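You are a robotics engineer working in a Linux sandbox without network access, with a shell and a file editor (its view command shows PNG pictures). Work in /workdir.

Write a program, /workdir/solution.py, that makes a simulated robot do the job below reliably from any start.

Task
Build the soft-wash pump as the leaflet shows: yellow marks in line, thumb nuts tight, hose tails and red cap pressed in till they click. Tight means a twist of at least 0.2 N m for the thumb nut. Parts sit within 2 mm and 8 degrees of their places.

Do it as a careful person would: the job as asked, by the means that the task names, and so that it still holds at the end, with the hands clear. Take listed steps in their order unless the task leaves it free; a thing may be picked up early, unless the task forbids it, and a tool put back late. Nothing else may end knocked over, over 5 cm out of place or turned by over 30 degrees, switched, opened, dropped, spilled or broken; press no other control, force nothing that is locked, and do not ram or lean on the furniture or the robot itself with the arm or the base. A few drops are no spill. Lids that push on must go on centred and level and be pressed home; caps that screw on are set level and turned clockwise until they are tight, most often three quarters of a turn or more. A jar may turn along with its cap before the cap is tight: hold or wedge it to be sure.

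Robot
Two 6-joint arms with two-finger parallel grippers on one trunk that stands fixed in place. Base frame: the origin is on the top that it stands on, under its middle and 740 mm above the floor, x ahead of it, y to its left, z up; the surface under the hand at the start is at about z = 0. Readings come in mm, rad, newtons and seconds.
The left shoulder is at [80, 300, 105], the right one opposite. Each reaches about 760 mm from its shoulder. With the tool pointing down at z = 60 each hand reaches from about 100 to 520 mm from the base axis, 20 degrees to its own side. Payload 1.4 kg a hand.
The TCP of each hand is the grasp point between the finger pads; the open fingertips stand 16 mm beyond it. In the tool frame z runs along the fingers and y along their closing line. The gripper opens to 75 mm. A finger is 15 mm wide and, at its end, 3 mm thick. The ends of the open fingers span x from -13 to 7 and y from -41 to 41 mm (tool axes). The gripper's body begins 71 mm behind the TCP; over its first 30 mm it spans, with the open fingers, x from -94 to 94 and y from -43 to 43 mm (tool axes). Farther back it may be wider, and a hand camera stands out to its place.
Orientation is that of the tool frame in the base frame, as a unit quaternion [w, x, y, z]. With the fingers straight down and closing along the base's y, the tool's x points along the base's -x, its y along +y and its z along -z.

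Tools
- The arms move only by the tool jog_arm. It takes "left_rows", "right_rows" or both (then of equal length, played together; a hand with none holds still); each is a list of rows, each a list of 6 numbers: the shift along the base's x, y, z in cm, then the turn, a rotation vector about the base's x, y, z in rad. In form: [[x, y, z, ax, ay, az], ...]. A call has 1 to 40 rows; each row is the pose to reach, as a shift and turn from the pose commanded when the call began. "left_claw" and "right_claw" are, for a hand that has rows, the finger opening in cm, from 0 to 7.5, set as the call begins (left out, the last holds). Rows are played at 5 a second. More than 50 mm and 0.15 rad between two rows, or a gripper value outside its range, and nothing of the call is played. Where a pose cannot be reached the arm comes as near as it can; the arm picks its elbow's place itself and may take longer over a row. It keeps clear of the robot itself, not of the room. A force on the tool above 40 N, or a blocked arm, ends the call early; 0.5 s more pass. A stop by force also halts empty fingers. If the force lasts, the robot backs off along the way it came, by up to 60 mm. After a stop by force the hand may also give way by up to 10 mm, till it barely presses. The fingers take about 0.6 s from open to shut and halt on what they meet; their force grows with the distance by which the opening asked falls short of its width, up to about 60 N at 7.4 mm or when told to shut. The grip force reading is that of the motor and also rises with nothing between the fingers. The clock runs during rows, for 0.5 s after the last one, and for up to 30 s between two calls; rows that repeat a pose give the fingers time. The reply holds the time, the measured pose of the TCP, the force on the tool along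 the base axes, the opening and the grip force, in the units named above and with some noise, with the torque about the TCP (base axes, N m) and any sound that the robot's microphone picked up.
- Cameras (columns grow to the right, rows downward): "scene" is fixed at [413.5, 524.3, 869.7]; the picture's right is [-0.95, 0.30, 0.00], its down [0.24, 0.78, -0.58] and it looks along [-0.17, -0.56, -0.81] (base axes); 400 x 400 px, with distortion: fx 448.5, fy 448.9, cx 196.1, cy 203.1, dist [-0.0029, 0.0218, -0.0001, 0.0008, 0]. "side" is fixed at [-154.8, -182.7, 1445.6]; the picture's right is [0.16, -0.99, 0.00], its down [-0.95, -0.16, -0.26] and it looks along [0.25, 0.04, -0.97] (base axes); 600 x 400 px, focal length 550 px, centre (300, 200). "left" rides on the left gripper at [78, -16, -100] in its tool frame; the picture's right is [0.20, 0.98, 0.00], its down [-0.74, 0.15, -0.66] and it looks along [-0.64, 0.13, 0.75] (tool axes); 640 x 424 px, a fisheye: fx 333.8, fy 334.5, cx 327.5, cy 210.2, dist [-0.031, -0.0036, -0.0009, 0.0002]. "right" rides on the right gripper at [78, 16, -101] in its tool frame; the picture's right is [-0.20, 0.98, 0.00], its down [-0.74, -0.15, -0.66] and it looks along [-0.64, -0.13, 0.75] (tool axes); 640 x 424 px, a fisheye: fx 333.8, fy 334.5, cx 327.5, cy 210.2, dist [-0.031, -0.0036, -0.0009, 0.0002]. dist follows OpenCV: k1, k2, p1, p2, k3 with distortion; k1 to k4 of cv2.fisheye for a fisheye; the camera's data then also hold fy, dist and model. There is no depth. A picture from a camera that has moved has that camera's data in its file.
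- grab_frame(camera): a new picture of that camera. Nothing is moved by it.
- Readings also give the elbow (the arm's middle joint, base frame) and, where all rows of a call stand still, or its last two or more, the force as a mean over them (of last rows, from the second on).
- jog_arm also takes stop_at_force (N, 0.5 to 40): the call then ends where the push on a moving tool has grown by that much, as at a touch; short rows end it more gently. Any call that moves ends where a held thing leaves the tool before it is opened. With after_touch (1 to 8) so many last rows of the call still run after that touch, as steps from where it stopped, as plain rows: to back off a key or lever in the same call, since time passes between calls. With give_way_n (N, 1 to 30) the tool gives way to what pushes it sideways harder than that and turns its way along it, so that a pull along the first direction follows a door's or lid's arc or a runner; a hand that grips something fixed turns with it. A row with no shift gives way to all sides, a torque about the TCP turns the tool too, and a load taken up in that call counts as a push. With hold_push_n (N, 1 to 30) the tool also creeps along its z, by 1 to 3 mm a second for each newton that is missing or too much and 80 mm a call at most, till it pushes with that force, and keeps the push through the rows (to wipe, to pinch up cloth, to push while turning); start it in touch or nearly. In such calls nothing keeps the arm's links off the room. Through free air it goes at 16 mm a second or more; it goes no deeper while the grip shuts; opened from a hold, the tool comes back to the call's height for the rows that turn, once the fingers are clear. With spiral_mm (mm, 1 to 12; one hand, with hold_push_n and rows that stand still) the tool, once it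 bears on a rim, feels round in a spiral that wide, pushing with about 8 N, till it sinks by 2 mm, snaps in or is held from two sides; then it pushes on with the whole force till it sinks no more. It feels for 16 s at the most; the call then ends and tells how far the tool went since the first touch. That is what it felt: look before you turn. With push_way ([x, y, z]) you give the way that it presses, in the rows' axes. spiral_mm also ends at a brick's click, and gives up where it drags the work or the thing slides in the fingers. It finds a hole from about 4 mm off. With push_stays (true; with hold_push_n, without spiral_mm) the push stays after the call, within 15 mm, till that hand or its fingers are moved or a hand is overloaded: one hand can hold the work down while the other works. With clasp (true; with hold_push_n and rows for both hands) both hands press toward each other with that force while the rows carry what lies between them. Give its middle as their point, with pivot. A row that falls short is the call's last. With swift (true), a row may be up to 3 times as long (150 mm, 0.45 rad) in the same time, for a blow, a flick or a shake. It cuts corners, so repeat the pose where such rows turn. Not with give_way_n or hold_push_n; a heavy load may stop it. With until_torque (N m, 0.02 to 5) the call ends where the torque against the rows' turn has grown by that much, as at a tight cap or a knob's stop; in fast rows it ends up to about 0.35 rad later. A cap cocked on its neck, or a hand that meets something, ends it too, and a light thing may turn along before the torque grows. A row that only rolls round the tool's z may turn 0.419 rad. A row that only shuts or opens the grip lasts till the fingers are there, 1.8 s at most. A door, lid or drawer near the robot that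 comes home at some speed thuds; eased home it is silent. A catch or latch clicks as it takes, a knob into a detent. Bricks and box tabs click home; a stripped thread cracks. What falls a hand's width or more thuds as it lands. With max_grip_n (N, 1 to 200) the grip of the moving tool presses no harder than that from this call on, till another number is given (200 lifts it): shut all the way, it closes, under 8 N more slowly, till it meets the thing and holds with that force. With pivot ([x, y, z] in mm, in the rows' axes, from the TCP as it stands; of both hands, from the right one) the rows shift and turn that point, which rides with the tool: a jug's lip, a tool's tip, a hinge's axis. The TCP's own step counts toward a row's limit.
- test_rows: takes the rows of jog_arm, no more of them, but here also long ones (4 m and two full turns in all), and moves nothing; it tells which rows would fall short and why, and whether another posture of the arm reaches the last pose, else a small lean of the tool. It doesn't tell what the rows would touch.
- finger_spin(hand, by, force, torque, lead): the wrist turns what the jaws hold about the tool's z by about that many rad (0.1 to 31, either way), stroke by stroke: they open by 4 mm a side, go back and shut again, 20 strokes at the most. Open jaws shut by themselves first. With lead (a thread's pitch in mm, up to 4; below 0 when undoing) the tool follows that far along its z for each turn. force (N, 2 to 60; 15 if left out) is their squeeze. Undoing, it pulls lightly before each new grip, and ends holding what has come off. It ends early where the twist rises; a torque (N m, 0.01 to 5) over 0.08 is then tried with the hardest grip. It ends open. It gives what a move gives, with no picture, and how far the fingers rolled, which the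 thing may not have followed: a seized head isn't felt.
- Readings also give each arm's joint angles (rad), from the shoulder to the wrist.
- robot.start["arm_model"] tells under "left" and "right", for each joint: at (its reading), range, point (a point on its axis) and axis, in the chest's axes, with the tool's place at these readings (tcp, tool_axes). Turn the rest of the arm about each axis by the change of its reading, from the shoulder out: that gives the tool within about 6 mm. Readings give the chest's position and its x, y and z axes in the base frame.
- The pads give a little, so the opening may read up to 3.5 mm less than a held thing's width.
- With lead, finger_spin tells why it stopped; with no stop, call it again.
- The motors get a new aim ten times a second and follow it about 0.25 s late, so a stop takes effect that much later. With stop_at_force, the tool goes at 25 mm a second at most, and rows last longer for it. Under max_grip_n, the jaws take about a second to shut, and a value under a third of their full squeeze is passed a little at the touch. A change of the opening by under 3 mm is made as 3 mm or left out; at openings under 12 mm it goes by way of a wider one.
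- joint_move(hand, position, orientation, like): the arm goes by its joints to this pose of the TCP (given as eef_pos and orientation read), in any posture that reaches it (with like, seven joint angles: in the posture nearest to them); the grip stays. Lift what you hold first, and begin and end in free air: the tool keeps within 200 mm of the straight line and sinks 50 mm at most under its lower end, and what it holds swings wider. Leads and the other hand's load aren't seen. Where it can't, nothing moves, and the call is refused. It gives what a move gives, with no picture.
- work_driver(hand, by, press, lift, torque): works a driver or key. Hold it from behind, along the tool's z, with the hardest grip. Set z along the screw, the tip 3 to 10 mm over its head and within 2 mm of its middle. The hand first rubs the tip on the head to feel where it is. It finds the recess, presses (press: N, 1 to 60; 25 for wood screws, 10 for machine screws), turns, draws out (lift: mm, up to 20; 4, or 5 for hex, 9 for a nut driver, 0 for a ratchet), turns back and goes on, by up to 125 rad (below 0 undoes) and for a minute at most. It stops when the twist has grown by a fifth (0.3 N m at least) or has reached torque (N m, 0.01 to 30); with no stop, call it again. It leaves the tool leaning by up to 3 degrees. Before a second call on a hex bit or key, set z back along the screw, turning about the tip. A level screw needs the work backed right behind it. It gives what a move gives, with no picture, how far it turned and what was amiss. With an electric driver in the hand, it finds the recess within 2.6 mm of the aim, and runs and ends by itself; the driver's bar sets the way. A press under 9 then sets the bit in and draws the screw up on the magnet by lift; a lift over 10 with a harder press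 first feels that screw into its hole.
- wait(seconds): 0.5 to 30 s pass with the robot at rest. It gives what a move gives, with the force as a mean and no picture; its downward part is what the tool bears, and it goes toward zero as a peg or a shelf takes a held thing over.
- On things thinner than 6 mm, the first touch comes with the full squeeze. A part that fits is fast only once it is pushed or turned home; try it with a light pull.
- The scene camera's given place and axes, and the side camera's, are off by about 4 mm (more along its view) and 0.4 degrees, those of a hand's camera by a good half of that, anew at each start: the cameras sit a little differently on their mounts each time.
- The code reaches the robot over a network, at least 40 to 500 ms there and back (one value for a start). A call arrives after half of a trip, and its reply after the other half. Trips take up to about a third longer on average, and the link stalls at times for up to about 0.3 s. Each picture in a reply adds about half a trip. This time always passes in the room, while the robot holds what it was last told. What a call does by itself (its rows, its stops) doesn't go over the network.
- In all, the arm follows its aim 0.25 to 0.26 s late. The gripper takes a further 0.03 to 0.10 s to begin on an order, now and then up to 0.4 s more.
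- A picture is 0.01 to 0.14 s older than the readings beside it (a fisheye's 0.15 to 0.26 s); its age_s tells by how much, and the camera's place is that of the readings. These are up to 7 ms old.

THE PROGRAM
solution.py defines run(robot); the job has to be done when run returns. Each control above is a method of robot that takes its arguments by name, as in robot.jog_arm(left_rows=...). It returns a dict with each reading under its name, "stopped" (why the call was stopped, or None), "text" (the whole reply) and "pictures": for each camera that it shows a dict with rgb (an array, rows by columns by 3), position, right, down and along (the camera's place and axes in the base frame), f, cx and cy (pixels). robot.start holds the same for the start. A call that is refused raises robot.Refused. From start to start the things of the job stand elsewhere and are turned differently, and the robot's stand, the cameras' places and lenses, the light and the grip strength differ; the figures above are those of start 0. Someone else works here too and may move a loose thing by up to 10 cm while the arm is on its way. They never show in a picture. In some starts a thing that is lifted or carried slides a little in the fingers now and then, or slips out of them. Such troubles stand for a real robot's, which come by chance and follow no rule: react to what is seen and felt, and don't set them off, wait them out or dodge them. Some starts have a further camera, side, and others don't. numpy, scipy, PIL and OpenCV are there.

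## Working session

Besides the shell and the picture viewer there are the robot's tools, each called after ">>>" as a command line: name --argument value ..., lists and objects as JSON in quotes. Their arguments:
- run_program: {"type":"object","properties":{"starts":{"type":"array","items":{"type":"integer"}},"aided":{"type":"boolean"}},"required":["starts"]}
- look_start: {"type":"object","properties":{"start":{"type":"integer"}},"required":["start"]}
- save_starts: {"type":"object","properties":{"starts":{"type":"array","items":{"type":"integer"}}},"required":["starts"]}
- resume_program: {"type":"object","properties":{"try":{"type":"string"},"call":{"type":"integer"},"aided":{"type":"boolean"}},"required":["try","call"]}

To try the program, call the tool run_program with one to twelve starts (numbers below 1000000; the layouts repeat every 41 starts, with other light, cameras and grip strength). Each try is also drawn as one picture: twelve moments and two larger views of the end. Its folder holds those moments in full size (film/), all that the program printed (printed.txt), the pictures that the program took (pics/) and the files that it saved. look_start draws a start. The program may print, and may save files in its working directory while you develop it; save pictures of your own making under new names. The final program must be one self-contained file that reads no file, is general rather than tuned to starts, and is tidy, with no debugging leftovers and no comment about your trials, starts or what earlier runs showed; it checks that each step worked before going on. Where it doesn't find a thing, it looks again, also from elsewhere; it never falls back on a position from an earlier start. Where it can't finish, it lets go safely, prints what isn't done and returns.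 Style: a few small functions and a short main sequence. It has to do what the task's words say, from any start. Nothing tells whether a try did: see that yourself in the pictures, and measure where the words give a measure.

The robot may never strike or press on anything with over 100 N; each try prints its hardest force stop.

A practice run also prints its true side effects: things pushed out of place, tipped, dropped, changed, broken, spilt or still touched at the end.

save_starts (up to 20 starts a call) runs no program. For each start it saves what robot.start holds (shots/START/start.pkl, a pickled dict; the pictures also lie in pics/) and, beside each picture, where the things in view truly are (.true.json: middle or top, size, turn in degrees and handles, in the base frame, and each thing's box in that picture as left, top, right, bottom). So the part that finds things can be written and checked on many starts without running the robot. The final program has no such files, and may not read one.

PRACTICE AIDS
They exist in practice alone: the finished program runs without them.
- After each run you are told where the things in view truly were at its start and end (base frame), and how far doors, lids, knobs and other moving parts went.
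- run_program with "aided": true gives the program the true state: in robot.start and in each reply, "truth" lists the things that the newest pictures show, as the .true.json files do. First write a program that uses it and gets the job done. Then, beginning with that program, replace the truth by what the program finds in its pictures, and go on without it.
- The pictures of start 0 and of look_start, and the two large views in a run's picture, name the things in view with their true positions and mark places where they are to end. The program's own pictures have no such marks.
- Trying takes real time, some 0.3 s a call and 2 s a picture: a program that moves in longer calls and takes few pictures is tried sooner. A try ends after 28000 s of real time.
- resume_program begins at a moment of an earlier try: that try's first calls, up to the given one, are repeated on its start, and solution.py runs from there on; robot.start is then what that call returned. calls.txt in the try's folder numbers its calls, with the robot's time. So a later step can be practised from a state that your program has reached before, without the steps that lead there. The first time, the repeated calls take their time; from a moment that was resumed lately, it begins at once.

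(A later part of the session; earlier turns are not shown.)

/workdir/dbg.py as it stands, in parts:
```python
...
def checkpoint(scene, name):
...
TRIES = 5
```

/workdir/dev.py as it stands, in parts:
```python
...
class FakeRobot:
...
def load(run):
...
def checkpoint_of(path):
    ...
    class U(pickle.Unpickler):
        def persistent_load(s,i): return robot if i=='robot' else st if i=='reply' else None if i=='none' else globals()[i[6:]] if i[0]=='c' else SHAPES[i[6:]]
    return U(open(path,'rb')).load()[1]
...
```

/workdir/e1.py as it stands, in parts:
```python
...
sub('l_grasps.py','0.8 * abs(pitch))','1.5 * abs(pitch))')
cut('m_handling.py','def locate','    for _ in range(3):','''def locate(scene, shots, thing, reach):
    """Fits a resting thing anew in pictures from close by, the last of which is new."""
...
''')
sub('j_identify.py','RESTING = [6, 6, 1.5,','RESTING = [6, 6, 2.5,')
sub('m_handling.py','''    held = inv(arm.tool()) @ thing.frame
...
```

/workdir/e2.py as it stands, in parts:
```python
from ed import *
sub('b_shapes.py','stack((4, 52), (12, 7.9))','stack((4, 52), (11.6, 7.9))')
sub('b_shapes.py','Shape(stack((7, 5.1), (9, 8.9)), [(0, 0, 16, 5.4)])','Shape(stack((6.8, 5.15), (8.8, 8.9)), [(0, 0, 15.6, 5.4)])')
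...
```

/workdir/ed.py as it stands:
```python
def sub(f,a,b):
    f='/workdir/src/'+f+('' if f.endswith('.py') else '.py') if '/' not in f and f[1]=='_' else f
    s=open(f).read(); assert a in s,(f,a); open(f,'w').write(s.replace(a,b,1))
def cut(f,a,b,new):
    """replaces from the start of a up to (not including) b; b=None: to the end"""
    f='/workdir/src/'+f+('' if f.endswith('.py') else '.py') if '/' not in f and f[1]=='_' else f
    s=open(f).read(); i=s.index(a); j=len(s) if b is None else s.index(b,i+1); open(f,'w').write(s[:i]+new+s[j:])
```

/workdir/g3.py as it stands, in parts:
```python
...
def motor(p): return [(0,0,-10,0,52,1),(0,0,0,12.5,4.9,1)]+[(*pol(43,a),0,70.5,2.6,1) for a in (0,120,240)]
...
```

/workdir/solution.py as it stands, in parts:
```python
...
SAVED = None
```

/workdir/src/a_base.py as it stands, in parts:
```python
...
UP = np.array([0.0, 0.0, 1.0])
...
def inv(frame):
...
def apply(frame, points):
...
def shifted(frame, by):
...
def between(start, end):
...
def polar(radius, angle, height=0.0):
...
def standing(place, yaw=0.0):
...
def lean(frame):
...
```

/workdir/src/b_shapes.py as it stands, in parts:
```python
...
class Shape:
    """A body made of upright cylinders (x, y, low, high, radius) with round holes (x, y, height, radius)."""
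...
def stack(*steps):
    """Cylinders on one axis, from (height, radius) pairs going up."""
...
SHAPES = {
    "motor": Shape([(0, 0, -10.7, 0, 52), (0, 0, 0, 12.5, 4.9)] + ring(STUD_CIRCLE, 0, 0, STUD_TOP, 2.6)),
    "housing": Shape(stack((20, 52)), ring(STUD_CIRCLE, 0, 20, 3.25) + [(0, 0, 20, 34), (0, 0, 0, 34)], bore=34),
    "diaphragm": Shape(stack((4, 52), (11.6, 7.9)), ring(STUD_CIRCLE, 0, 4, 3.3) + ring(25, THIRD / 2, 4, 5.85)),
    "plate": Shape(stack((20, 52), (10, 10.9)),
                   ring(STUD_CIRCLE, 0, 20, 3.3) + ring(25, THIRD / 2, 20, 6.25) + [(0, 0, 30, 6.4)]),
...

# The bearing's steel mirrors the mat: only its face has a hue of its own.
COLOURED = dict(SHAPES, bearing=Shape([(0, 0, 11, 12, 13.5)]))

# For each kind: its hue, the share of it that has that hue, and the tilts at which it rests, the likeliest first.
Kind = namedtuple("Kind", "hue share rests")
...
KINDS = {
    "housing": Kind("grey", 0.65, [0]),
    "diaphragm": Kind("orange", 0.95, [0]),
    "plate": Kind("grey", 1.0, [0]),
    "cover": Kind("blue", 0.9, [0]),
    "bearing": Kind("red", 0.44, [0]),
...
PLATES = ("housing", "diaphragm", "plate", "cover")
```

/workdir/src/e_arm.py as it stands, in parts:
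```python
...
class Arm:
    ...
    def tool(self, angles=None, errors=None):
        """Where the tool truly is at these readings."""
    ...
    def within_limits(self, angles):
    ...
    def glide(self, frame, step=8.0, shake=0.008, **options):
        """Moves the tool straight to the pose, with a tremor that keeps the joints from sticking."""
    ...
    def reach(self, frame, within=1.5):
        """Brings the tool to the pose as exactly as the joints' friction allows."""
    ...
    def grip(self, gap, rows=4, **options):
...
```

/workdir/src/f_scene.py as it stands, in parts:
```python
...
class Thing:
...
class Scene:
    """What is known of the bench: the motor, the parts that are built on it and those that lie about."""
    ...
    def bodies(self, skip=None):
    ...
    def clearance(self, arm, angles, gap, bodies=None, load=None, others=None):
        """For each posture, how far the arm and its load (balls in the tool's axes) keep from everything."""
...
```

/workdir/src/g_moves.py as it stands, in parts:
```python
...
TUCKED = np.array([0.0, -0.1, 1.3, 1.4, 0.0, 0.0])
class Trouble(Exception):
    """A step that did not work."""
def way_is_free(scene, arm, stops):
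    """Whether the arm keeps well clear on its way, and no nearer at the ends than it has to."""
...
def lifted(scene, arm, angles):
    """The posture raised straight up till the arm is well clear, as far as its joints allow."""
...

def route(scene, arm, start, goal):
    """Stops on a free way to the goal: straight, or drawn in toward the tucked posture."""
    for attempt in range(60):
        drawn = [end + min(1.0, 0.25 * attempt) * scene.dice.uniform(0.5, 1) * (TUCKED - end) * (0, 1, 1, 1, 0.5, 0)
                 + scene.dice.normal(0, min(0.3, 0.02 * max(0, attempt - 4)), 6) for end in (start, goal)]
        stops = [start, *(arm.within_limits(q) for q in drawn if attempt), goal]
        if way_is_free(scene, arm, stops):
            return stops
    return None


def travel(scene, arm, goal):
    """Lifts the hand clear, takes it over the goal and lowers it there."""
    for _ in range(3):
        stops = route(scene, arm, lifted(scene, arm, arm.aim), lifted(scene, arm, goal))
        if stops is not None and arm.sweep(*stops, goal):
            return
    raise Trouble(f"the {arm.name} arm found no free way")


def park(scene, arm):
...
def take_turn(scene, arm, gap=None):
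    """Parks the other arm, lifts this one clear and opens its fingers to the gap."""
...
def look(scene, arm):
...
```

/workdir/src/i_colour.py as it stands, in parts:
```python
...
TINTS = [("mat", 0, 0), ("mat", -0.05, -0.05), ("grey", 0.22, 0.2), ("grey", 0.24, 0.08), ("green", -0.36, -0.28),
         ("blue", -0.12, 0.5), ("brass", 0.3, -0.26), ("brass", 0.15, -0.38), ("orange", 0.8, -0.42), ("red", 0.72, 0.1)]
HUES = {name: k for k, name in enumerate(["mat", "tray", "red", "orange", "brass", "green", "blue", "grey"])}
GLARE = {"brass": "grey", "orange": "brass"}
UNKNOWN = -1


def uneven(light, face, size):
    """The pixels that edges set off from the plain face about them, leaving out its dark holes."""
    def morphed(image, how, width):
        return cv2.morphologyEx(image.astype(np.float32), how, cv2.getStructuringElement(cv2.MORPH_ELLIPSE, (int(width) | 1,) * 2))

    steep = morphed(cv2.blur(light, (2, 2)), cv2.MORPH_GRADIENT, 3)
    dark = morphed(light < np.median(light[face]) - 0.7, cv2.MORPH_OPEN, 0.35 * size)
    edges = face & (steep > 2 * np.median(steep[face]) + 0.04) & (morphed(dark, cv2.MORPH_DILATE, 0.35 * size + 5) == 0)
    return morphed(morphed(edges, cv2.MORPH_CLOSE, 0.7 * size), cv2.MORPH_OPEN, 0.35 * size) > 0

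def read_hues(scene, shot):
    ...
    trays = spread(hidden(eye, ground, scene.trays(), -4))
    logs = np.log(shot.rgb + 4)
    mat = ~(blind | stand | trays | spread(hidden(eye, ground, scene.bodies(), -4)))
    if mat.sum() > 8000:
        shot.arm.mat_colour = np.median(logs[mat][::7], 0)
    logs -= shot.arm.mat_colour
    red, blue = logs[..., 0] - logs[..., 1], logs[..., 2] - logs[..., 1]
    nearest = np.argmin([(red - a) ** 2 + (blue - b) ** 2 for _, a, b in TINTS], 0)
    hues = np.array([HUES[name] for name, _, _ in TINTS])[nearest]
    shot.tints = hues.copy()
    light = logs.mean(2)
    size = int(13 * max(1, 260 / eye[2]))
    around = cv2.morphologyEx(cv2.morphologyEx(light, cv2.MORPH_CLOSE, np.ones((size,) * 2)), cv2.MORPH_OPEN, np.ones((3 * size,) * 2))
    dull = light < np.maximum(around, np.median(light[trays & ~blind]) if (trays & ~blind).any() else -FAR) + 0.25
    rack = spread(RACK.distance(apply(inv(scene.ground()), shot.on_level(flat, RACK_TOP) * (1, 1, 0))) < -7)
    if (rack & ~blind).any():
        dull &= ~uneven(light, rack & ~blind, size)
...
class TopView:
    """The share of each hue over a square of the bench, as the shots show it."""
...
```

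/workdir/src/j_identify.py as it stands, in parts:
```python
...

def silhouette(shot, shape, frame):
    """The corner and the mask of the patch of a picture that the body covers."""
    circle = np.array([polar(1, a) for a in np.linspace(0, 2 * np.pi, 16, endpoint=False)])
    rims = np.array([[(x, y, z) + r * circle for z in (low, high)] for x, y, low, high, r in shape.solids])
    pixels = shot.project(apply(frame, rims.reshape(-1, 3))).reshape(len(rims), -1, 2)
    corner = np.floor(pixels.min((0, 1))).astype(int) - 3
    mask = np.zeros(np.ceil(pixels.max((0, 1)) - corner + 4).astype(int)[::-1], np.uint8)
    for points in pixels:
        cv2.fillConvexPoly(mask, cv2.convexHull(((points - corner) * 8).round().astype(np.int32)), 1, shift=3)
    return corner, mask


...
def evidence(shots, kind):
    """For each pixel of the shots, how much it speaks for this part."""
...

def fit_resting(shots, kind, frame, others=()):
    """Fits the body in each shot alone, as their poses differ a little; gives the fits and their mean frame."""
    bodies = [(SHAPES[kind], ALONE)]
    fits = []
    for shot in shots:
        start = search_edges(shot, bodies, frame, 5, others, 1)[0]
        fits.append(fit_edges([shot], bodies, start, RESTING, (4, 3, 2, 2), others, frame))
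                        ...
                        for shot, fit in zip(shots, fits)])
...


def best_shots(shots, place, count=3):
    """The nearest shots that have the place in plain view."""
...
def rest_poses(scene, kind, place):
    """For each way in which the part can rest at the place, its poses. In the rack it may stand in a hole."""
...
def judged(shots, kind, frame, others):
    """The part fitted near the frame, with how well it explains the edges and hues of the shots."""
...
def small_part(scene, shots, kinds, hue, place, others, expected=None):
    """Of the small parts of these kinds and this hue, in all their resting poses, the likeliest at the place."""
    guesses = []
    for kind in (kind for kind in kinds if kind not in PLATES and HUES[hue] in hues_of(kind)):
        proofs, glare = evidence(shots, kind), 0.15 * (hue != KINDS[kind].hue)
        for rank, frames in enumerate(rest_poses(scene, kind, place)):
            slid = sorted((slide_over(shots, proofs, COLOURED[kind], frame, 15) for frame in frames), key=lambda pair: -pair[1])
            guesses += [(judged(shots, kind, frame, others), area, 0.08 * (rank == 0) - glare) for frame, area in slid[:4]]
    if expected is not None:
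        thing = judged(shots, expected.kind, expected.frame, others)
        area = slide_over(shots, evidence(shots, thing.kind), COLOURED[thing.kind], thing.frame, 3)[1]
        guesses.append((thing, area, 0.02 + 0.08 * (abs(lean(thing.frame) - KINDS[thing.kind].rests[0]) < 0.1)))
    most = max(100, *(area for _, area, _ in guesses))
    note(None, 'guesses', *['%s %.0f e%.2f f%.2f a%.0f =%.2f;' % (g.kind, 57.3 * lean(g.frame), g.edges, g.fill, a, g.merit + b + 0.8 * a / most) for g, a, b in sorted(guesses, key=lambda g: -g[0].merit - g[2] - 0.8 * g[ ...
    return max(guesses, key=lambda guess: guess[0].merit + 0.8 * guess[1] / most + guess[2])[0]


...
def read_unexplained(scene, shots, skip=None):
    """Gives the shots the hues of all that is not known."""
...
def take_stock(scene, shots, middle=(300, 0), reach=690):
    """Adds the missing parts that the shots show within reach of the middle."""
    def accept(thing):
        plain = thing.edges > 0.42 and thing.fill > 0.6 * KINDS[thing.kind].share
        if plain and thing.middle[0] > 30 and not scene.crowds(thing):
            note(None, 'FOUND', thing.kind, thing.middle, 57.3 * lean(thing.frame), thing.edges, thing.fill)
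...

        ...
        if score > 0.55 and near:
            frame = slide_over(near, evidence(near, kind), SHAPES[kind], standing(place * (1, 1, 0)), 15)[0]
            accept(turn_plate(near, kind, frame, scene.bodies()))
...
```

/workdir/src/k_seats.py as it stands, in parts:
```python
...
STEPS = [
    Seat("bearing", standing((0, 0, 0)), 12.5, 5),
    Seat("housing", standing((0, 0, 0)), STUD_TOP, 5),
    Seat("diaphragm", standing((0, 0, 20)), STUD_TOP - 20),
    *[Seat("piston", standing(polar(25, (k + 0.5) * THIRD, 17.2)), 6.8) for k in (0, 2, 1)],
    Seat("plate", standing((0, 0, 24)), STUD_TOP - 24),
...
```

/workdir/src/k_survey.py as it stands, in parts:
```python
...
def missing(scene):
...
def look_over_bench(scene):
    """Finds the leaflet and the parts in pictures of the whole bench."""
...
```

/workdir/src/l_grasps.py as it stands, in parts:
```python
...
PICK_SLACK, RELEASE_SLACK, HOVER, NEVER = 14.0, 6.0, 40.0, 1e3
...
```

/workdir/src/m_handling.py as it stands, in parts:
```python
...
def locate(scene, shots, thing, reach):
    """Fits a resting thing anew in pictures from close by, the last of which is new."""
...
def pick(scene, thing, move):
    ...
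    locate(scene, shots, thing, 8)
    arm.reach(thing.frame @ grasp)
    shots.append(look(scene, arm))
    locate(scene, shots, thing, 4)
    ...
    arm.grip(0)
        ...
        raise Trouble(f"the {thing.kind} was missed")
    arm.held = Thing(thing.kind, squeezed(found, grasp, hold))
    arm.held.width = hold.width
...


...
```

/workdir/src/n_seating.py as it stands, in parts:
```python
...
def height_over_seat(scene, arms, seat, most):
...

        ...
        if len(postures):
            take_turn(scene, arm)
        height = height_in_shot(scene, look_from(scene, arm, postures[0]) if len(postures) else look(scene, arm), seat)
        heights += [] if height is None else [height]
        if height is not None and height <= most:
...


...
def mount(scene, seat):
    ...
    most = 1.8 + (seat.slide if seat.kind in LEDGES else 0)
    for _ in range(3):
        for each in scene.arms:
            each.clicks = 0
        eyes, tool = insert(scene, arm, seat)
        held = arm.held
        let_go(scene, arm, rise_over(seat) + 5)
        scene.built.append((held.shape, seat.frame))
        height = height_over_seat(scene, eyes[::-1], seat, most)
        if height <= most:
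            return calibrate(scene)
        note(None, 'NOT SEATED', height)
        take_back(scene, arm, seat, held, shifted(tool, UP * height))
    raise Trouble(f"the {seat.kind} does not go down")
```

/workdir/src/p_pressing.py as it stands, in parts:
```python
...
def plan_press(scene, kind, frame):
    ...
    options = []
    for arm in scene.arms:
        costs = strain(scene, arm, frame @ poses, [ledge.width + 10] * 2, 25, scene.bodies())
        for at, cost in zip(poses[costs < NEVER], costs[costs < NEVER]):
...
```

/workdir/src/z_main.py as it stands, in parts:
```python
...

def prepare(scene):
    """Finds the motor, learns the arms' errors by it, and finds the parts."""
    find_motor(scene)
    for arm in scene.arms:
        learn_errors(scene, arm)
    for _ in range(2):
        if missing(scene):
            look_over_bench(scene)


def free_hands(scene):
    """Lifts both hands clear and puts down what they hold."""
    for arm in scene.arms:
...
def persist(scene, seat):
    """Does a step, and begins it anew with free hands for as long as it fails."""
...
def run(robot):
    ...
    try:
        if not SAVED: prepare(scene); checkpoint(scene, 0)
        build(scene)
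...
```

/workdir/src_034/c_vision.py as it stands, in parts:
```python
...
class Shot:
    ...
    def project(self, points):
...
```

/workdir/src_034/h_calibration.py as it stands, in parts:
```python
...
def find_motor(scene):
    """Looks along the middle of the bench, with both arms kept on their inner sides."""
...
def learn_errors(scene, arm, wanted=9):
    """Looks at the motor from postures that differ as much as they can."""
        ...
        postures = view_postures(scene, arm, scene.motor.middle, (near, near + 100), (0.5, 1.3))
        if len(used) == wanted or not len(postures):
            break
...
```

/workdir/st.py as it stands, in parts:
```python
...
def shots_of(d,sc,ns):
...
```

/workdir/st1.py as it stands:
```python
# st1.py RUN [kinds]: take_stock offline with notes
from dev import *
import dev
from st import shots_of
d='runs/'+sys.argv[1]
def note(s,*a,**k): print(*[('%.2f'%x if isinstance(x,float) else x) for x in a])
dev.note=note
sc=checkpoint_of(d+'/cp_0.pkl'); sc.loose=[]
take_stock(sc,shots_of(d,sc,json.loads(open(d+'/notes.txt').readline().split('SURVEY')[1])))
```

View /workdir/v/a.png

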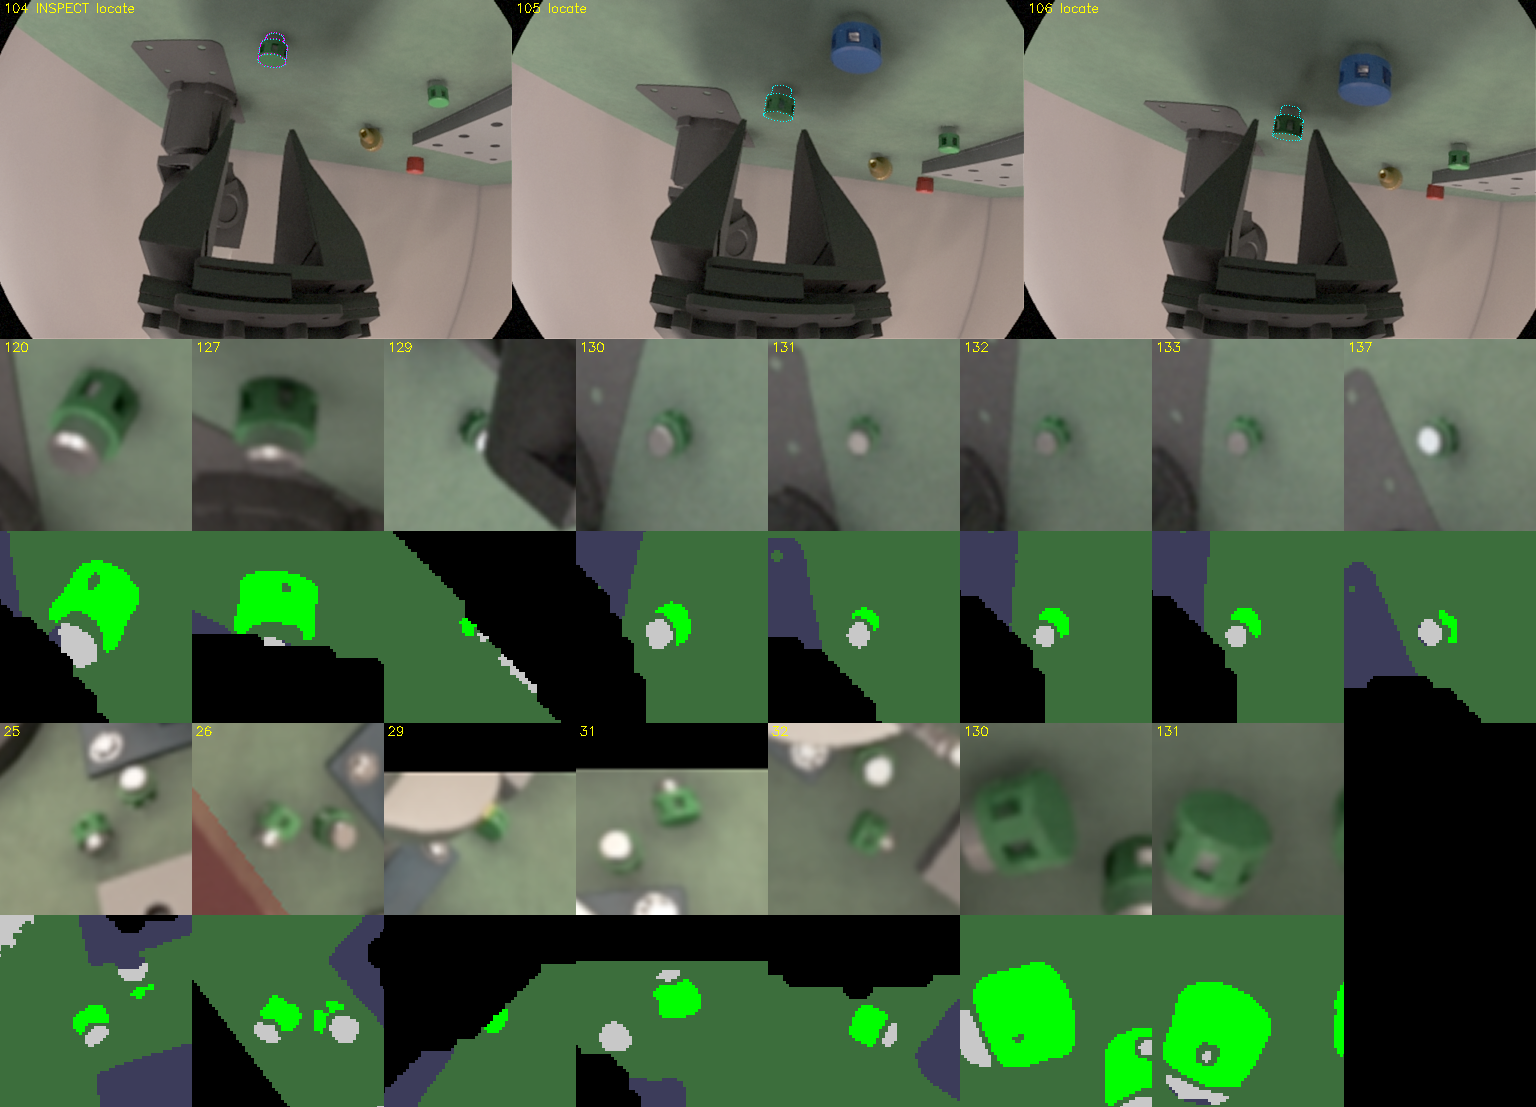

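```bash
cd /workdir && cat > pkm.py <<'E'
# pkm.py RUN: error of the tool at the grip, for each pick
import re,glob,sys,numpy as np
V=lambda l:np.array(re.search(r'\[(.*?)\]',l).group(1).split(),float)[:3]
rows=[]
for f in sorted(glob.glob(f'runs/{sys.argv[1]}*/notes.txt')):
    L=open(f).read().split('\n')
    for i,l in enumerate(L):
        if ' gap ' in l:
            loc=next(x for x in L[i::-1] if ' locate ' in x); m=next(x for x in L[i::-1] if ' miss ' in x); c=next(x for x in L[i::-1] if ' cost ' in x)
            g,w=map(float,l.split()[2:4]); e=V(m)+V(loc)
            rows.append((np.linalg.norm(e),f[14:17],l.split()[0],loc.split()[3],V(m),V(loc),g-w,c.split()[-1]))
E=np.array([r[0] for r in rows]); print(len(E),np.percentile(E,[25,50,75,90,97]).round(1))
for r in rows:
    if r[6]<-3 or r[0]>4: print('%.1f'%r[0],*r[1:6],'%.1f'%r[6],r[7])
E
python3 pkm.py 03[68]; grep -B12 -h "TROUBLE the tail was missed" runs/038*/notes.txt | cut -c1-150
```

```text
470 [0.8 1.2 1.7 2.6 3.6]
0.8 166 c1077 tail [ 0.1  0.3 -0.9] [-0.1  0.1  0.2] -16.5 -1.00
6.9 166 c1098 tail [-0.3 -0.7 -0.4] [ 1.3 -5.5 -2.5] -42.0 -1.00
3.4 167 c406 piston [ 0.7 -0.   0.6] [0.9 0.1 2.4] -17.8 0.62
4.8 167 c1582 tail [0.1 0.4 0.3] [ 4.3  1.3 -1.2] -1.1 -1.00
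2.6 167 c1653 tail [-0.1 -0.5 -0.2] [-2.2  1.7  0.3] -5.9 -1.00
4.4 172 c297 piston [-0.2  0.3 -3.6] [ 0.4 -1.1 -0.7] -1.4 0.50
4.2 172 c824 nut [-0.4  0.2 -0.9] [ 0.2 -0.3  5.1] -0.9 1.00
38.1 172 c996 tail [ -1.3   2.  -39.2] [0.6 0.1 1.2] -16.5 1.62
4.5 178 c759 nut [ 0.1 -0.1 -3.1] [ 0.9  0.1 -1.3] -0.9 1.25
5.3 224 c515 inlet [-1.  -0.6 -2.8] [ 0.1 -0.3 -2.3] -1.0 1.00
2.8 225 c948 tail [ 0.5 -0.1 -1.3] [-0.6 -0.7 -1.4] -42.0 0.50
4.3 229 c403 inlet [1.3 0.7 2.9] [-1.1 -1.5  1.3] -0.8 0.62
23.5 229 c1055 tail [ -0.1  -2.4 -23.4] [ 0.1 -0.2  0. ] -10.4 0.50
4.2 230 c420 inlet [-1.6  0.  -3.2] [ 1.6 -0.4 -1. ] -1.0 0.50
3.0 232 c391 inlet [ 0.8 -0.9 -0.1] [ 0.2 -1.8 -0.8] -15.4 0.75
c933 RESCUE right 16.80 -3.04 [ 0.   0.2 -0.3 16.9 12.8]
c933 RESCUE right 10.80 -2.20 [ 0.1  0.1 -0.5 38.4 12.5]
c933 RESCUE right 42.00 -3.46 [ 1.3 -0.1 -0.4 20.5 12.8]
c933 PLAN tail left [481.  -91.1   8.4] None
c940 guesses tail 98 e0.61 f0.97 a539 =1.51; tail 98 e0.57 f0.97 a491 =1.38; tail 98 e0.49 f0.92 a431 =1.21;
c940 #213 INSPECT tail tail [ 2.7 -7.1 -2.5] 2.31 0.61 0.97
c940 #213 locate tail [-1.3 -4.2 -3.  -0.2 -1.1  2.2] sh 0.62/160
c943 #214 locate tail [-0.1 -1.3  3.4 -0.  -0.   5.1] sh 0.45/312
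c944 miss [-1.8 -3.1 -1.   0.2 -0.1 -0. ]
c946 miss [ 0.5 -0.1 -1.3 -0.1 -0.  -0.1]
c947 #215 locate tail [-0.6 -0.7 -1.4  0.2  1.5 -1. ] sh 0.32/467
c948 gap 0.00 42.00 40.40
c950 TROUBLE the tail was missed
--
c1043   ! left hand out of reach, approached as far as the arm can: row 4 (row 4: the arm would meet the robot's body; short by 7.0 mm and 0.0 rad)
c1045 #230 locate tail [ 0.4  0.9  0.6  0.7  0.  -0.5] sh 0.76/222
c1046   ! left hand out of reach, approached as far as the arm can: row 2 (row 2: the arm would meet the robot's body; short by 6.0 mm and 0.0 rad)
c1046 miss [ -1.1  -1.6 -23.4   1.3  -0.2  -0.4]
c1048   ! left hand out of reach, approached as far as the arm can: row 1 (row 1: the arm would meet the robot's body; short by 4.0 mm and 0.017 rad)
c1048 miss [ -0.4  -1.6 -23.2   1.4  -0.2  -0.3]
c1050   ! left hand out of reach, approached as far as the arm can: row 1 (row 1: the arm would meet the robot's body; short by 4.0 mm and 0.017 rad)
c1050 miss [ -0.2  -2.6 -22.    0.7  -0.2  -0.4]
c1052   ! left hand out of reach, approached as far as the arm can: row 2 (row 2: the arm would meet the robot's body; short by 6.0 mm and 0.0 rad)
c1052 miss [ -0.1  -2.4 -23.4   1.2  -0.3  -0. ]
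c1054 #231 locate tail [ 0.1 -0.2  0.   0.7  0.   0.1] sh 0.80/323
c1055 gap 0.00 10.40 38.50
c1057 TROUBLE the tail was missed
```

```bash
cd /workdir && tail -12 runs/038_start231/calls.txt | cut -c1-220; python3 - <<'E'
from dev import *
st,LOG,M=pickle.load(open('runs/038_start231/log.pkl','rb'))
for e in LOG: print(e['h'],e['angles'],e['errors'][:6])
for m in M[-4:]: print(m['c'],m['h'],m['aim0'],m['path'][-1],m['q'])
E
grep -B6 -A3 "no free way" runs/038_start227/notes.txt | cut -c1-200
```

```text
29 73.5 s grab_frame
30 76.9 s jog_arm
31 79.1 s jog_arm
32 79.3 s grab_frame
33 90.4 s jog_arm
34 94.1 s jog_arm
35 96.3 s jog_arm
36 96.5 s grab_frame
37 101.7 s jog_arm
38 102.6 s jog_arm
39 113.8 s jog_arm
40 116.7 s jog_arm
left [ 0.1  -0.09  1.49  1.41  0.59 -1.79] [0. 0. 0. 0. 0. 0.]
left [-0.34 -0.62  1.63  1.27 -0.05 -1.36] [ 0.    0.    0.   -0.    0.04 -0.01]
left [-1.12 -0.67  1.67  1.4  -0.61  1.13] [-0.    0.01 -0.    0.05  0.04  0.09]
left [ 0.92 -0.19  2.47  1.03  1.32 -0.9 ] [-0.    0.02 -0.02  0.04  0.04  0.09]
left [ 0.09 -0.49  1.87  1.1   0.62  1.75] [-0.01  0.01 -0.    0.04  0.02  0.09]
left [-1.42 -1.15  2.71  0.69 -0.96  1.67] [-0.01  0.01 -0.01  0.04  0.02  0.09]
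left [ 0.3  -0.18  1.61  1.32  0.81 -0.45] [-0.01  0.01 -0.01  0.04  0.02  0.09]
left [-1.03 -0.7   2.    1.09 -0.82 -1.67] [-0.01  0.01 -0.    0.04  0.02  0.09]
left [ 0.68 -1.19  2.53  0.74  0.88 -1.34] [-0.01  0.01 -0.    0.03  0.02  0.09]
left [-1.81 -0.49  2.65  1.16 -1.35  1.06] [-0.01  0.    0.01  0.04  0.02  0.09]
35 left [-1.81 -0.5   2.64  1.17 -1.36  1.06] [-1.81 -0.5   2.64  1.17 -1.36  1.06] [-1.81 -0.49  2.65  1.16 -1.35  1.06]
37 left [-1.81 -0.49  2.65  1.16 -1.35  1.06] [-1.81 -0.49  2.65  1.16 -1.35  1.06] [-1.81 -0.5   2.65  1.16 -1.35  1.07]
38 right [ 0.  -0.1  1.3  1.4  0.   0. ] [ 0.  -0.1  1.3  1.4  0.   0. ] [ 0.  -0.1  1.3  1.4 -0.   0. ]
40 left [-1.81 -0.49  2.65  1.16 -1.35  1.06] [ 0.8 -0.1  1.3  1.4  0.   0. ] [ 0.8  -0.1   1.3   1.41 -0.   -0.01]
c522 #136 OFFSET inlet [ 0.2 -0.7 -5. ] [-0.3  0.1 30.1] step [ 0.1  0.   0.2 -0.   0.  -0. ] [ 1.4 -2.2  3.7]
c525 #138 pump [-0.5  0.3  0.2  0.1 -0.2 -0. ] sh 0.84/687
c525 #138 SEATED inlet -0.1/0.77 3.3/0.47 6.2/0.41 9.7/0.44 39
c525 CHECKPOINT 10
c526 cost 4.48 0.11 0.50
c526 PLAN outlet left [462.9 137.3   8. ] None
c526 TROUBLE the right arm found no free way
c529 cost 4.71 0.34 0.50
c529 PLAN outlet left [462.9 137.3   8. ] None
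c535 guesses outlet 0 e0.76 f0.89 a231 =1.63; outlet 0 e0.72 f0.89 a228 =1.60; outlet 90 e0.59 f0.92 a234 =1.39;
```

View /workdir/runs/038_start231/film.png

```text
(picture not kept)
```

```bash
cd /workdir && python3 - <<'E'
from ed import *
cut('g_moves','def route(','def travel(','''def route(scene, arm, start, goal):
    """Stops on a free way to the goal: straight, or grown from both ends by postures nearer to the tucked one."""
    if way_is_free(scene, arm, [start, goal]):
        return [start, goal]
    ways = [[start]], [[goal]]
    for attempt in range(2, 300):
        mine, others = ways[attempt % 2], ways[1 - attempt % 2]
        way = mine[scene.dice.integers(len(mine))] if attempt > 20 else mine[0]
        share = scene.dice.uniform(0, 1, 6) if attempt > 20 else min(1.0, 0.125 * attempt) * scene.dice.uniform(0.5, 1)
        noise = scene.dice.normal(0, min(0.3, 0.01 * max(0, attempt - 8)), 6)
        way = way + [arm.within_limits(way[-1] + share * (TUCKED - way[-1]) * (0.3 * (attempt > 20), 1, 1, 1, 0.5, 0) + noise)]
        if scene.clearance(arm, way[-1][None], arm.gap, load=arm.load())[0] > 20 and way_is_free(scene, arm, way):
            mine.append(way)
            for other in sorted(others, key=lambda other: np.linalg.norm(other[-1] - way[-1]))[:3]:
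                if way_is_free(scene, arm, way + other[::-1]):
                    return (way + other[::-1])[::-1 if attempt % 2 else 1]
    return None


''')
# two-coloured bodies
cut('b_shapes',"# The bearing's steel mirrors",'# For each kind','''# Bare steel mirrors the mat, so these parts have a hue on some of their steps only.
VALVE = Shape(stack((0.5, 5.25), (5.5, 5.25), (10, 7.7)))
COATS = {"bearing": (Shape([(0, 0, 11, 12, 13.5)]), ["red"]), "inlet": (VALVE, ["grey", "mat", "green"]),
         "outlet": (VALVE, ["grey", "mat", "blue"])}

''')
sub('i_colour','GLARE = {"brass": "grey", "orange": "brass"}\nUNKNOWN = -1\n','''GLARE = {"brass": "grey", "orange": "brass"}
UNKNOWN = -1


def worth_of(hue):
    """How much a pixel of each hue, or of none, speaks for a face of this hue."""
    worth = np.full(len(HUES) + 1, 0.2, np.float32)
    worth[[HUES["mat"], HUES["tray"], UNKNOWN, HUES[GLARE.get(hue, hue)], HUES[hue]]] = -1, -0.4, 0, 0.7, 1
    return worth


WORTH = np.array([worth_of(hue) for hue in HUES])
''')
sub('i_colour','hues = np.array([HUES[name] for name, _, _ in TINTS])[nearest]','hues = np.array([HUES[name] for name, _, _ in TINTS], np.int16)[nearest]')
cut('j_identify','def silhouette','def fit_resting','''def coat_of(kind):
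    """The part's body as its hues divide it, and the hue of each of its solids."""
    shape, hues = COATS.get(kind) or (SHAPES[kind], [KINDS[kind].hue] * len(SHAPES[kind].solids))
    return shape, [HUES[hue] for hue in hues]


def hues_of(kind):
    """The hues that speak for the part."""
    return np.flatnonzero((WORTH[[hue for hue in coat_of(kind)[1] if hue]] > 0.5).any(0))


def silhouette(shot, frame, shape, values):
    """The corner of the patch of a picture that the body covers, and the patch with the values of its solids."""
    circle = np.array([polar(1, a) for a in np.linspace(0, 2 * np.pi, 16, endpoint=False)])
    rims = np.array([[(x, y, z) + r * circle for z in (low, high)] for x, y, low, high, r in shape.solids])
    points = apply(frame, rims.reshape(len(rims), -1, 3))
    pixels = shot.project(points.reshape(-1, 3)).reshape(len(rims), -1, 2)
    corner = np.floor(pixels.min((0, 1))).astype(int) - 3
    mask = np.zeros(np.ceil(pixels.max((0, 1)) - corner + 4).astype(int)[::-1], np.uint8)
    for k in np.argsort(-np.linalg.norm(points.mean(1) - shot.frame[:3, 3], axis=1)):
        cv2.fillConvexPoly(mask, cv2.convexHull(((pixels[k] - corner) * 8).round().astype(np.int32)), values[k], shift=3)
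    return corner, mask


def patch(image, corner, size, outside=0):
    return cv2.warpAffine(image, np.c_[np.eye(2), -corner], tuple(int(n) for n in size), flags=cv2.INTER_NEAREST,
                          borderValue=outside)


def explain(shots, thing):
    """Takes the pixels that a known thing covers out of the shots' hues."""
    for shot in shots:
        corner, mask = silhouette(shot, thing.frame, thing.shape, [1] * len(thing.shape.solids))
        shot.hues[patch(cv2.dilate(mask, np.ones((7, 7))), -corner, shot.hues.shape[::-1]) > 0] = UNKNOWN


def slide_over(shots, kind, frame, reach):
    """The frame shifted over the bench to where the part covers most of its hues, and that area."""
    steps = np.arange(-reach, reach + 0.1, 1.5)
    shifts = np.stack(np.meshgrid(steps, steps, [0.0]), -1)[:, :, 0]
    middle, total = apply(frame, UP * SHAPES[kind].height / 2), 0
    for shot in shots:
        corner, mask = silhouette(shot, frame, *coat_of(kind))
        moves = (shot.project(middle + shifts.reshape(-1, 3)) - shot.project(middle)).reshape(shifts.shape[:2] + (2,))
        pad = int(np.abs(moves).max()) + 2
        hues = patch(shot.hues, corner - pad, np.array(mask.shape[::-1]) + 2 * pad, UNKNOWN)
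        areas = sum(cv2.matchTemplate(WORTH[hue][hues], (mask == hue).astype(np.float32), cv2.TM_CCORR)
                    for hue in set(coat_of(kind)[1]) if hue)
        pixel = np.linalg.norm(middle - shot.frame[:3, 3]) / shot.focal[0]
        total = total + cv2.remap(cv2.dilate(areas, np.ones((3, 3))) + areas, (moves + pad).astype(np.float32), None,
                                  cv2.INTER_LINEAR) * pixel ** 2 / 2
    return shifted(frame, shifts[np.unravel_index(total.argmax(), total.shape)]), total.max() / len(shots)


def fill(shot, kind, frame):
    """The share of the part's known pixels that have the right hue."""
    corner, mask = silhouette(shot, frame, *coat_of(kind))
    inside = patch(shot.hues, corner, mask.shape[::-1], UNKNOWN)[mask > 0]
    return (WORTH[mask[mask > 0], inside] > 0.5).sum() / max((inside != UNKNOWN).sum(), 0.3 * len(inside), 1)


''')
cut('j_identify','    guesses = []\n    for kind in (kind for kind in kinds','    most = max','''    guesses = []
    for kind in (kind for kind in kinds if kind not in PLATES and HUES[hue] in hues_of(kind)):
        for rank, frames in enumerate(rest_poses(scene, kind, place)):
            slid = sorted((slide_over(shots, kind, frame, 15) for frame in frames), key=lambda pair: -pair[1])
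            guesses += [(kind, frame, area, 0.08 * (rank == 0) - 0.15 * (hue != KINDS[kind].hue)) for frame, area in slid[:4]]
    guesses = [(judged(shots, kind, frame, others), area, bonus)
               for kind, frame, area, bonus in sorted(guesses, key=lambda guess: -guess[2])[:10]]
    if expected is not None:
        thing = judged(shots, expected.kind, expected.frame, others)
        area = slide_over(shots, thing.kind, thing.frame, 3)[1]
        guesses.append((thing, area, 0.02 + 0.08 * (abs(lean(thing.frame) - KINDS[thing.kind].rests[0]) < 0.1)))
''')
sub('j_identify','slide_over(near, evidence(near, kind), SHAPES[kind], standing(place * (1, 1, 0)), 15)','slide_over(near, kind, standing(place * (1, 1, 0)), 15)')
# last look before the grip
cut('m_handling','    arm.reach(thing.frame @ grasp)\n    shots.append','    arm.held = Thing(thing.kind, squeezed','''    for _ in range(3):
        arm.reach(thing.frame @ grasp)
        locate(scene, shots + [look(scene, arm)], thing, 4)
        miss = np.linalg.norm(between(arm.tool(), thing.frame @ grasp)[:3])
        if not 1.8 < miss < 10:
            break
    found = inv(arm.tool()) @ thing.frame
    if miss < 6:
        arm.grip(0)
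    note(None, 'gap', arm.gap, hold.width, arm.reply[arm.name + '_gripper_force'], miss)
    if not -4.5 < arm.gap - hold.width < 2.5:
        arm.grip(hold.width + PICK_SLACK)
        arm.glide(shifted(arm.tool(), UP * HOVER))
        thing.close_ups = []
        raise Trouble(f"the {thing.kind} was missed")
''')
cut('z_main','def prepare','def free_hands','''def prepare(scene):
    """Finds the motor, learns the arms' errors by it, and finds the parts."""
    if scene.motor is None:
        find_motor(scene)
    for arm in scene.arms:
        learn_errors(scene, arm)
    for _ in range(2):
        if missing(scene):
            look_over_bench(scene)


''')
cut('z_main','def persist','def run','''def persist(scene, step, *details):
    """Does a step, and begins it anew with free hands for as long as it fails."""
    for attempt in range(TRIES):
        try:
            if attempt:
                free_hands(scene)
            return step(scene, *details)
        except (Trouble, scene.robot.Refused) as trouble:
            note(None, 'TROUBLE', trouble)
            print(f"Trying again: {trouble}")
    raise Trouble("a step failed too often")


def build(scene):
    for seat in STEPS[scene.done:]:
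        persist(scene, add_part, seat)
        scene.done += 1
        checkpoint(scene, scene.done)


''')
sub('z_main','if not SAVED: prepare(scene); checkpoint','if not SAVED: persist(scene, prepare); checkpoint')
sub('z_main','''    for arm in scene.arms:
        if arm.held is not None:''','''    for arm in scene.arms if scene.motor else []:
        if arm.held is not None:''')
sub('h_calibration','''    take_turn(scene, arm)
    used = []
    for _ in range(2 * wanted):''','''    take_turn(scene, arm)
    used = [sighting.angles for sighting in scene.motor.sightings[1:] if sighting.arm is arm]
    for _ in range(2 * wanted):''')
sub('h_calibration','if len(used) == wanted or','if len(used) >= wanted or')
E
grep -n "COLOURED\|evidence(\|silhouette(" src/*.py | cut -c1-120
cat > rt.py <<'E'
from dev import *
st,LOG,M=pickle.load(open('runs/038_start231/log.pkl','rb'))
sc=Scene(FakeRobot(st)); sc.motor=Thing('motor',standing((355,185,102),-0.02)); L,R=sc.arms; L.errors=LOG[-1]['errors']; L.gap=R.gap=0
R.aim=TUCKED.copy(); L.aim=LOG[-1]['angles']; goal=np.array([.8,-.1,1.3,1.4,0,0])
for i in range(8):
    t=time.time(); r=route(sc,L,lifted(sc,L,L.aim),goal); print(r and len(r),'%.1fs'%(time.time()-t))
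print(np.array(r))
E
python3 rt.py; python3 st1.py 038_start224 | grep -A1 "guesses.*let" | cut -c1-150
```

```text
src/j_identify.py:20:def silhouette(shot, frame, shape, values):
src/j_identify.py:41:        corner, mask = silhouette(shot, thing.frame, thing.shape, [1] * len(thing.shape.solids))
src/j_identify.py:51:        corner, mask = silhouette(shot, frame, *coat_of(kind))
src/j_identify.py:65:    corner, mask = silhouette(shot, frame, *coat_of(kind))
5 0.5s
5 0.4s
6 0.5s
5 0.5s
8 0.9s
6 0.7s
5 0.3s
4 0.6s
[[-1.81 -0.49  2.65  1.16 -1.35  1.06]
 [ 1.47  0.01  1.64  1.49 -0.47 -0.46]
 [ 0.8  -0.1   1.3   1.4   0.    0.  ]
 [ 0.8  -0.1   1.3   1.4   0.    0.  ]]
guesses inlet 0 e0.91 f0.88 a220 =1.79; inlet 90 e0.65 f0.81 a192 =1.35; inlet 90 e0.63 f0.83 a197 =1.34;
FOUND inlet [493.87  27.66   8.  ] 0.00 0.91 0.88
guesses inlet 90 e0.82 f0.71 a113 =1.60; inlet 0 e0.81 f0.63 a106 =1.60; inlet 90 e0.75 f0.73 a117 =1.55;
FOUND inlet [301.71  -6.6    7.7 ] 90.01 0.82 0.71
guesses outlet 0 e0.93 f0.96 a260 =1.81; outlet 90 e0.61 f0.85 a202 =1.23; outlet 90 e0.62 f0.83 a198 =1.23;
FOUND outlet [ 175.4  -208.31    8.  ] 0.00 0.93 0.96
```

```bash
cd /workdir && cat > q18.py <<'E'
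from dev import *
from st import shots_of
for run,cp,p in (('038_start224',9,(324,12,12)),('038_start232',9,(118,-244,12))):
  d='runs/'+run
  S=[json.loads(l[l.rindex('['):]) for l in open(d+'/notes.txt') if 'SURVEY' in l]
  for k in range(0 if '224' in run else 1,5):
    sc=checkpoint_of(d+'/cp_%d.pkl'%(0 if k<2 and '224' in run else cp)); sc.loose=[t for t in sc.loose if t.kind!='inlet' or np.linalg.norm(t.middle-p)>60]
    shots=shots_of(d,sc,S[k]); read_unexplained(sc,shots); v=TopView(shots,p,45); m=v.near(np.array(p),12)
    g,e=v.share(HUES['green'],7),v.share(HUES['grey'],7); b=v.share([HUES['green'],HUES['grey']],7)*m
    i=np.unravel_index(b.argmax(),b.shape); print(run,k,v.places[i],'green %.2f grey %.2f'%(g[i],e[i]),'seen %.1f'%v.seen[i],end=' ')
    near=best_shots(shots,v.places[i]); t=small_part(sc,near,['inlet','piston','outlet','tail','nut'],'green',v.places[i],sc.bodies()); print(t.kind,t.middle.round(),round(57*lean(t.frame)),'%.2f %.2f'%(t.edges,t.fill))
E
python3 q18.py
```

```text
038_start224 0 [327.  12.  12.] green 0.00 grey 0.62 seen 3.4 inlet [325.  11.   8.] 179 0.73 0.49
038_start224 1 [324.   9.  12.] green 0.02 grey 0.59 seen 4.0 inlet [303.  -5.   8.] 90 0.64 0.52
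038_start224 2 [324.  12.  12.] green 0.07 grey 0.48 seen 5.0 inlet [326.  12.   8.] 179 0.79 0.51
038_start224 3 [327.   9.  12.] green 0.14 grey 0.36 seen 6.0 inlet [325.  11.   8.] 179 0.68 0.43
038_start224 4 [324.  12.  12.] green 0.00 grey 0.59 seen 5.0 inlet [325.  12.   8.] 179 0.64 0.46
038_start232 1 [ 121. -244.   12.] green 0.41 grey 0.22 seen 4.0 inlet [ 116. -245.    8.] 179 0.84 0.60
038_start232 2 [ 121. -244.   12.] green 0.50 grey 0.21 seen 5.0 inlet [ 116. -245.    8.] 179 0.80 0.64
038_start232 3 [ 121. -244.   12.] green 0.36 grey 0.22 seen 6.7 inlet [ 116. -245.    8.] 179 0.76 0.60
038_start232 4 [ 121. -244.   12.] green 0.37 grey 0.16 seen 6.0 inlet [ 116. -245.    8.] 179 0.78 0.62
```

```bash
cd /workdir && python3 st1.py 038_start224 | tail -14 | cut -c1-150
```

```text
FOUND outlet [ 175.4  -208.31    8.  ] 0.00 0.93 0.96
guesses piston 0 e0.66 f0.98 a312 =1.54; piston 90 e0.55 f0.94 a281 =1.27; piston 90 e0.53 f0.94 a285 =1.26;
FOUND piston [122.2  107.91   7.8 ] 0.00 0.66 0.98
guesses piston 0 e0.79 f1.00 a323 =1.67; piston 180 e0.72 f1.00 a284 =1.43; piston 90 e0.56 f0.95 a308 =1.33;
FOUND piston [ 217.77 -188.47    7.8 ] 0.00 0.79 1.00
guesses tail 98 e0.71 f0.97 a496 =1.58; tail 98 e0.69 f0.94 a502 =1.57; tail 98 e0.61 f0.83 a478 =1.45;
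FOUND tail [ 262.06 -137.48    8.36] 97.98 0.71 0.97
guesses piston 0 e0.77 f0.98 a300 =1.65; piston 180 e0.65 f0.99 a260 =1.35; piston 90 e0.58 f0.95 a271 =1.30;
FOUND piston [286.41 246.91   7.8 ] 0.00 0.77 0.98
guesses tail 98 e0.68 f0.96 a554 =1.56; tail 98 e0.53 f0.86 a473 =1.29; tail 98 e0.53 f0.81 a432 =1.23;
FOUND tail [478.07 -18.05   8.36] 97.98 0.68 0.96
guesses piston 90 e0.48 f0.39 a80 =0.71; piston 90 e0.42 f0.34 a84 =0.63; piston 0 e0.38 f0.39 a72 =0.63;
guesses piston 90 e0.31 f0.32 a27 =0.04; piston 90 e0.31 f0.32 a27 =0.04; piston 90 e0.32 f0.32 a25 =0.04;
guesses tail 0 e0.25 f0.28 a43 =0.08; piston 90 e0.24 f0.31 a29 =-0.02; piston 0 e0.27 f0.30 a24 =-0.04;
```

```bash
cd /workdir && python3 - <<'E'
from ed import *
sub('j_identify','''        plain = thing.edges > 0.42 and thing.fill > 0.6 * KINDS[thing.kind].share
''','''        filled = thing.fill / KINDS[thing.kind].share
        plain = thing.edges > 0.42 and filled > 0.5 and thing.edges + filled > 1.12
''')
E
cat > q19.py <<'E'
from dev import *
from st import shots_of
for run,cp,p in (('038_start224',9,(324,12,12)),('038_start232',9,(118,-244,12))):
  d='runs/'+run
  S=[json.loads(l[l.rindex('['):]) for l in open(d+'/notes.txt') if 'SURVEY' in l]
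  for k in range(1,5):
    sc=checkpoint_of(d+'/cp_%d.pkl'%(0 if k<2 and '224' in run else cp)); sc.loose=[t for t in sc.loose if t.kind!='inlet' or np.linalg.norm(t.middle-p)>(15 if '224' in run else 70)]; n=len(sc.loose)
    print(missing(sc),end=' '); take_stock(sc,shots_of(d,sc,S[k])); print([(t.kind,t.middle.round(),round(57*lean(t.frame)),'%.2f %.2f'%(t.edges,t.fill)) for t in sc.loose[n:]])
E
rm -rf /tmp/r231; mv runs/038_start231 /tmp/r231; (python3 st.py 038 0 2 > /tmp/a0 2>&1 &) ; python3 q19.py; python3 st.py 038 1 2; cat /tmp/a0
```

```text
['inlet'] [('inlet', array([324.,  11.,   8.]), 179, '0.73 0.43')]
['inlet'] [('inlet', array([326.,  12.,   8.]), 179, '0.79 0.51')]
['inlet'] [('inlet', array([325.,  11.,   8.]), 179, '0.67 0.43')]
['inlet'] [('inlet', array([325.,  12.,   8.]), 179, '0.64 0.46')]
['inlet'] [('inlet', array([ 116., -245.,    8.]), 179, '0.83 0.60')]
['inlet'] [('inlet', array([ 116., -245.,    8.]), 179, '0.79 0.64')]
['inlet'] [('inlet', array([ 116., -245.,    8.]), 179, '0.76 0.60')]
['inlet'] [('inlet', array([ 116., -245.,    8.]), 179, '0.79 0.63')]
223 18s {} []
225 18s {} []
227 17s {} []
229 14s {} []
232 16s {} []
221 20s {} []
224 16s {'inlet': -1} []
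226 16s {} []
228 17s {'piston': 1} []
230 17s {} []
233 16s {} []
```

```bash
cd /workdir && for r in runs/038*; do echo -n "${r: -3}: "; grep -E "stroke|TROUBLE the nut" $r/notes.txt | awk '/strokes/{printf "\n   [%s %s %s]", $3,$4,$5; n=0; next} /stroke /{n++; if ($5>0.16||$3+1<$4) printf " %d:%s@%s", n,$5,$3; next} {printf " T"}'; echo; done | grep -v ": $" | cut -c1-170; grep "FOUND piston" runs/038_start228/notes.txt
```

```text
   [left 13 0.88] 19:0.55@12 20:0.33@18 21:0.55@1
   [left 11 0.62] 22:0.20@15 23:0.55@6 24:0.31@15
   [left 13 0.88] 19:0.55@12 20:0.17@18 21:0.55@10
   [left 13 0.88] 19:0.55@12 20:0.55@3 21:0.55@5
   [left 11 0.62] 22:0.19@15 23:0.55@5 24:0.29@15
   [left 13 0.88] 19:0.55@11 20:0.31@18 21:0.55@1
   [right 13 0.88] 19:0.55@13 20:0.55@3 21:0.55@10
   [left 13 1.00] 19:0.55@11 20:0.55@2 21:0.55@2
   [right 13 0.75] 19:0.55@12 20:0.55@2 21:0.55@3
   [left 13 0.75] 19:0.55@12 20:0.55@3 21:0.55@3
   [left 11 0.62] 23:0.55@8 24:0.23@15 25:0.55@3
   [left 13 0.62] 19:0.55@12 20:0.55@2 21:0.55@2
   [left 13 0.88] 19:0.55@14 20:0.55@1 21:0.26@18
   [left 13 0.88] 19:0.55@10 20:0.55@1 21:0.32@18
   [left 13 0.75] 19:0.55@11 20:0.27@18 21:0.55@2
   [left 13 0.88] 19:0.55@15 20:0.55@2 21:0.21@18
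   [left 11 0.75] 23:0.55@12 24:0.26@15 25:0.55@9
   [left 13 1.00] 19:0.55@9 20:0.55@10 21:0.55@4
   [left 13 1.00] 19:0.55@13 20:0.55@3 21:0.55@4
   [left 13 1.00] 19:0.55@7 20:0.55@1 21:0.55@1
   [left 13 0.88] 19:0.55@9 20:0.55@1 21:0.55@2
   [left 13 0.75] 19:0.55@11 20:0.55@3 21:0.24@18
   [left 11 0.62] 23:0.55@4 24:0.32@15 25:0.55@2 T
   [left 13 0.75] 19:0.55@12 20:0.29@18 21:0.55@4
   [left 13 0.88] 19:0.55@10 20:0.30@18 21:0.55@2
   [left 13 0.88] 19:0.55@10 20:0.27@18 21:0.55@5
   [left 13 0.75] 19:0.55@11 20:0.27@18 21:0.55@2
c108 FOUND piston [467.4 -96.6   7.8] 0.00 0.61 0.99
c108 FOUND piston [486.6 133.9   7.8] 0.00 0.72 0.95
c108 FOUND piston [186.5 125.4   7.8] 0.00 0.72 0.97
c108 FOUND piston [321.   38.1  22.8] 180.01 0.49 0.78
```

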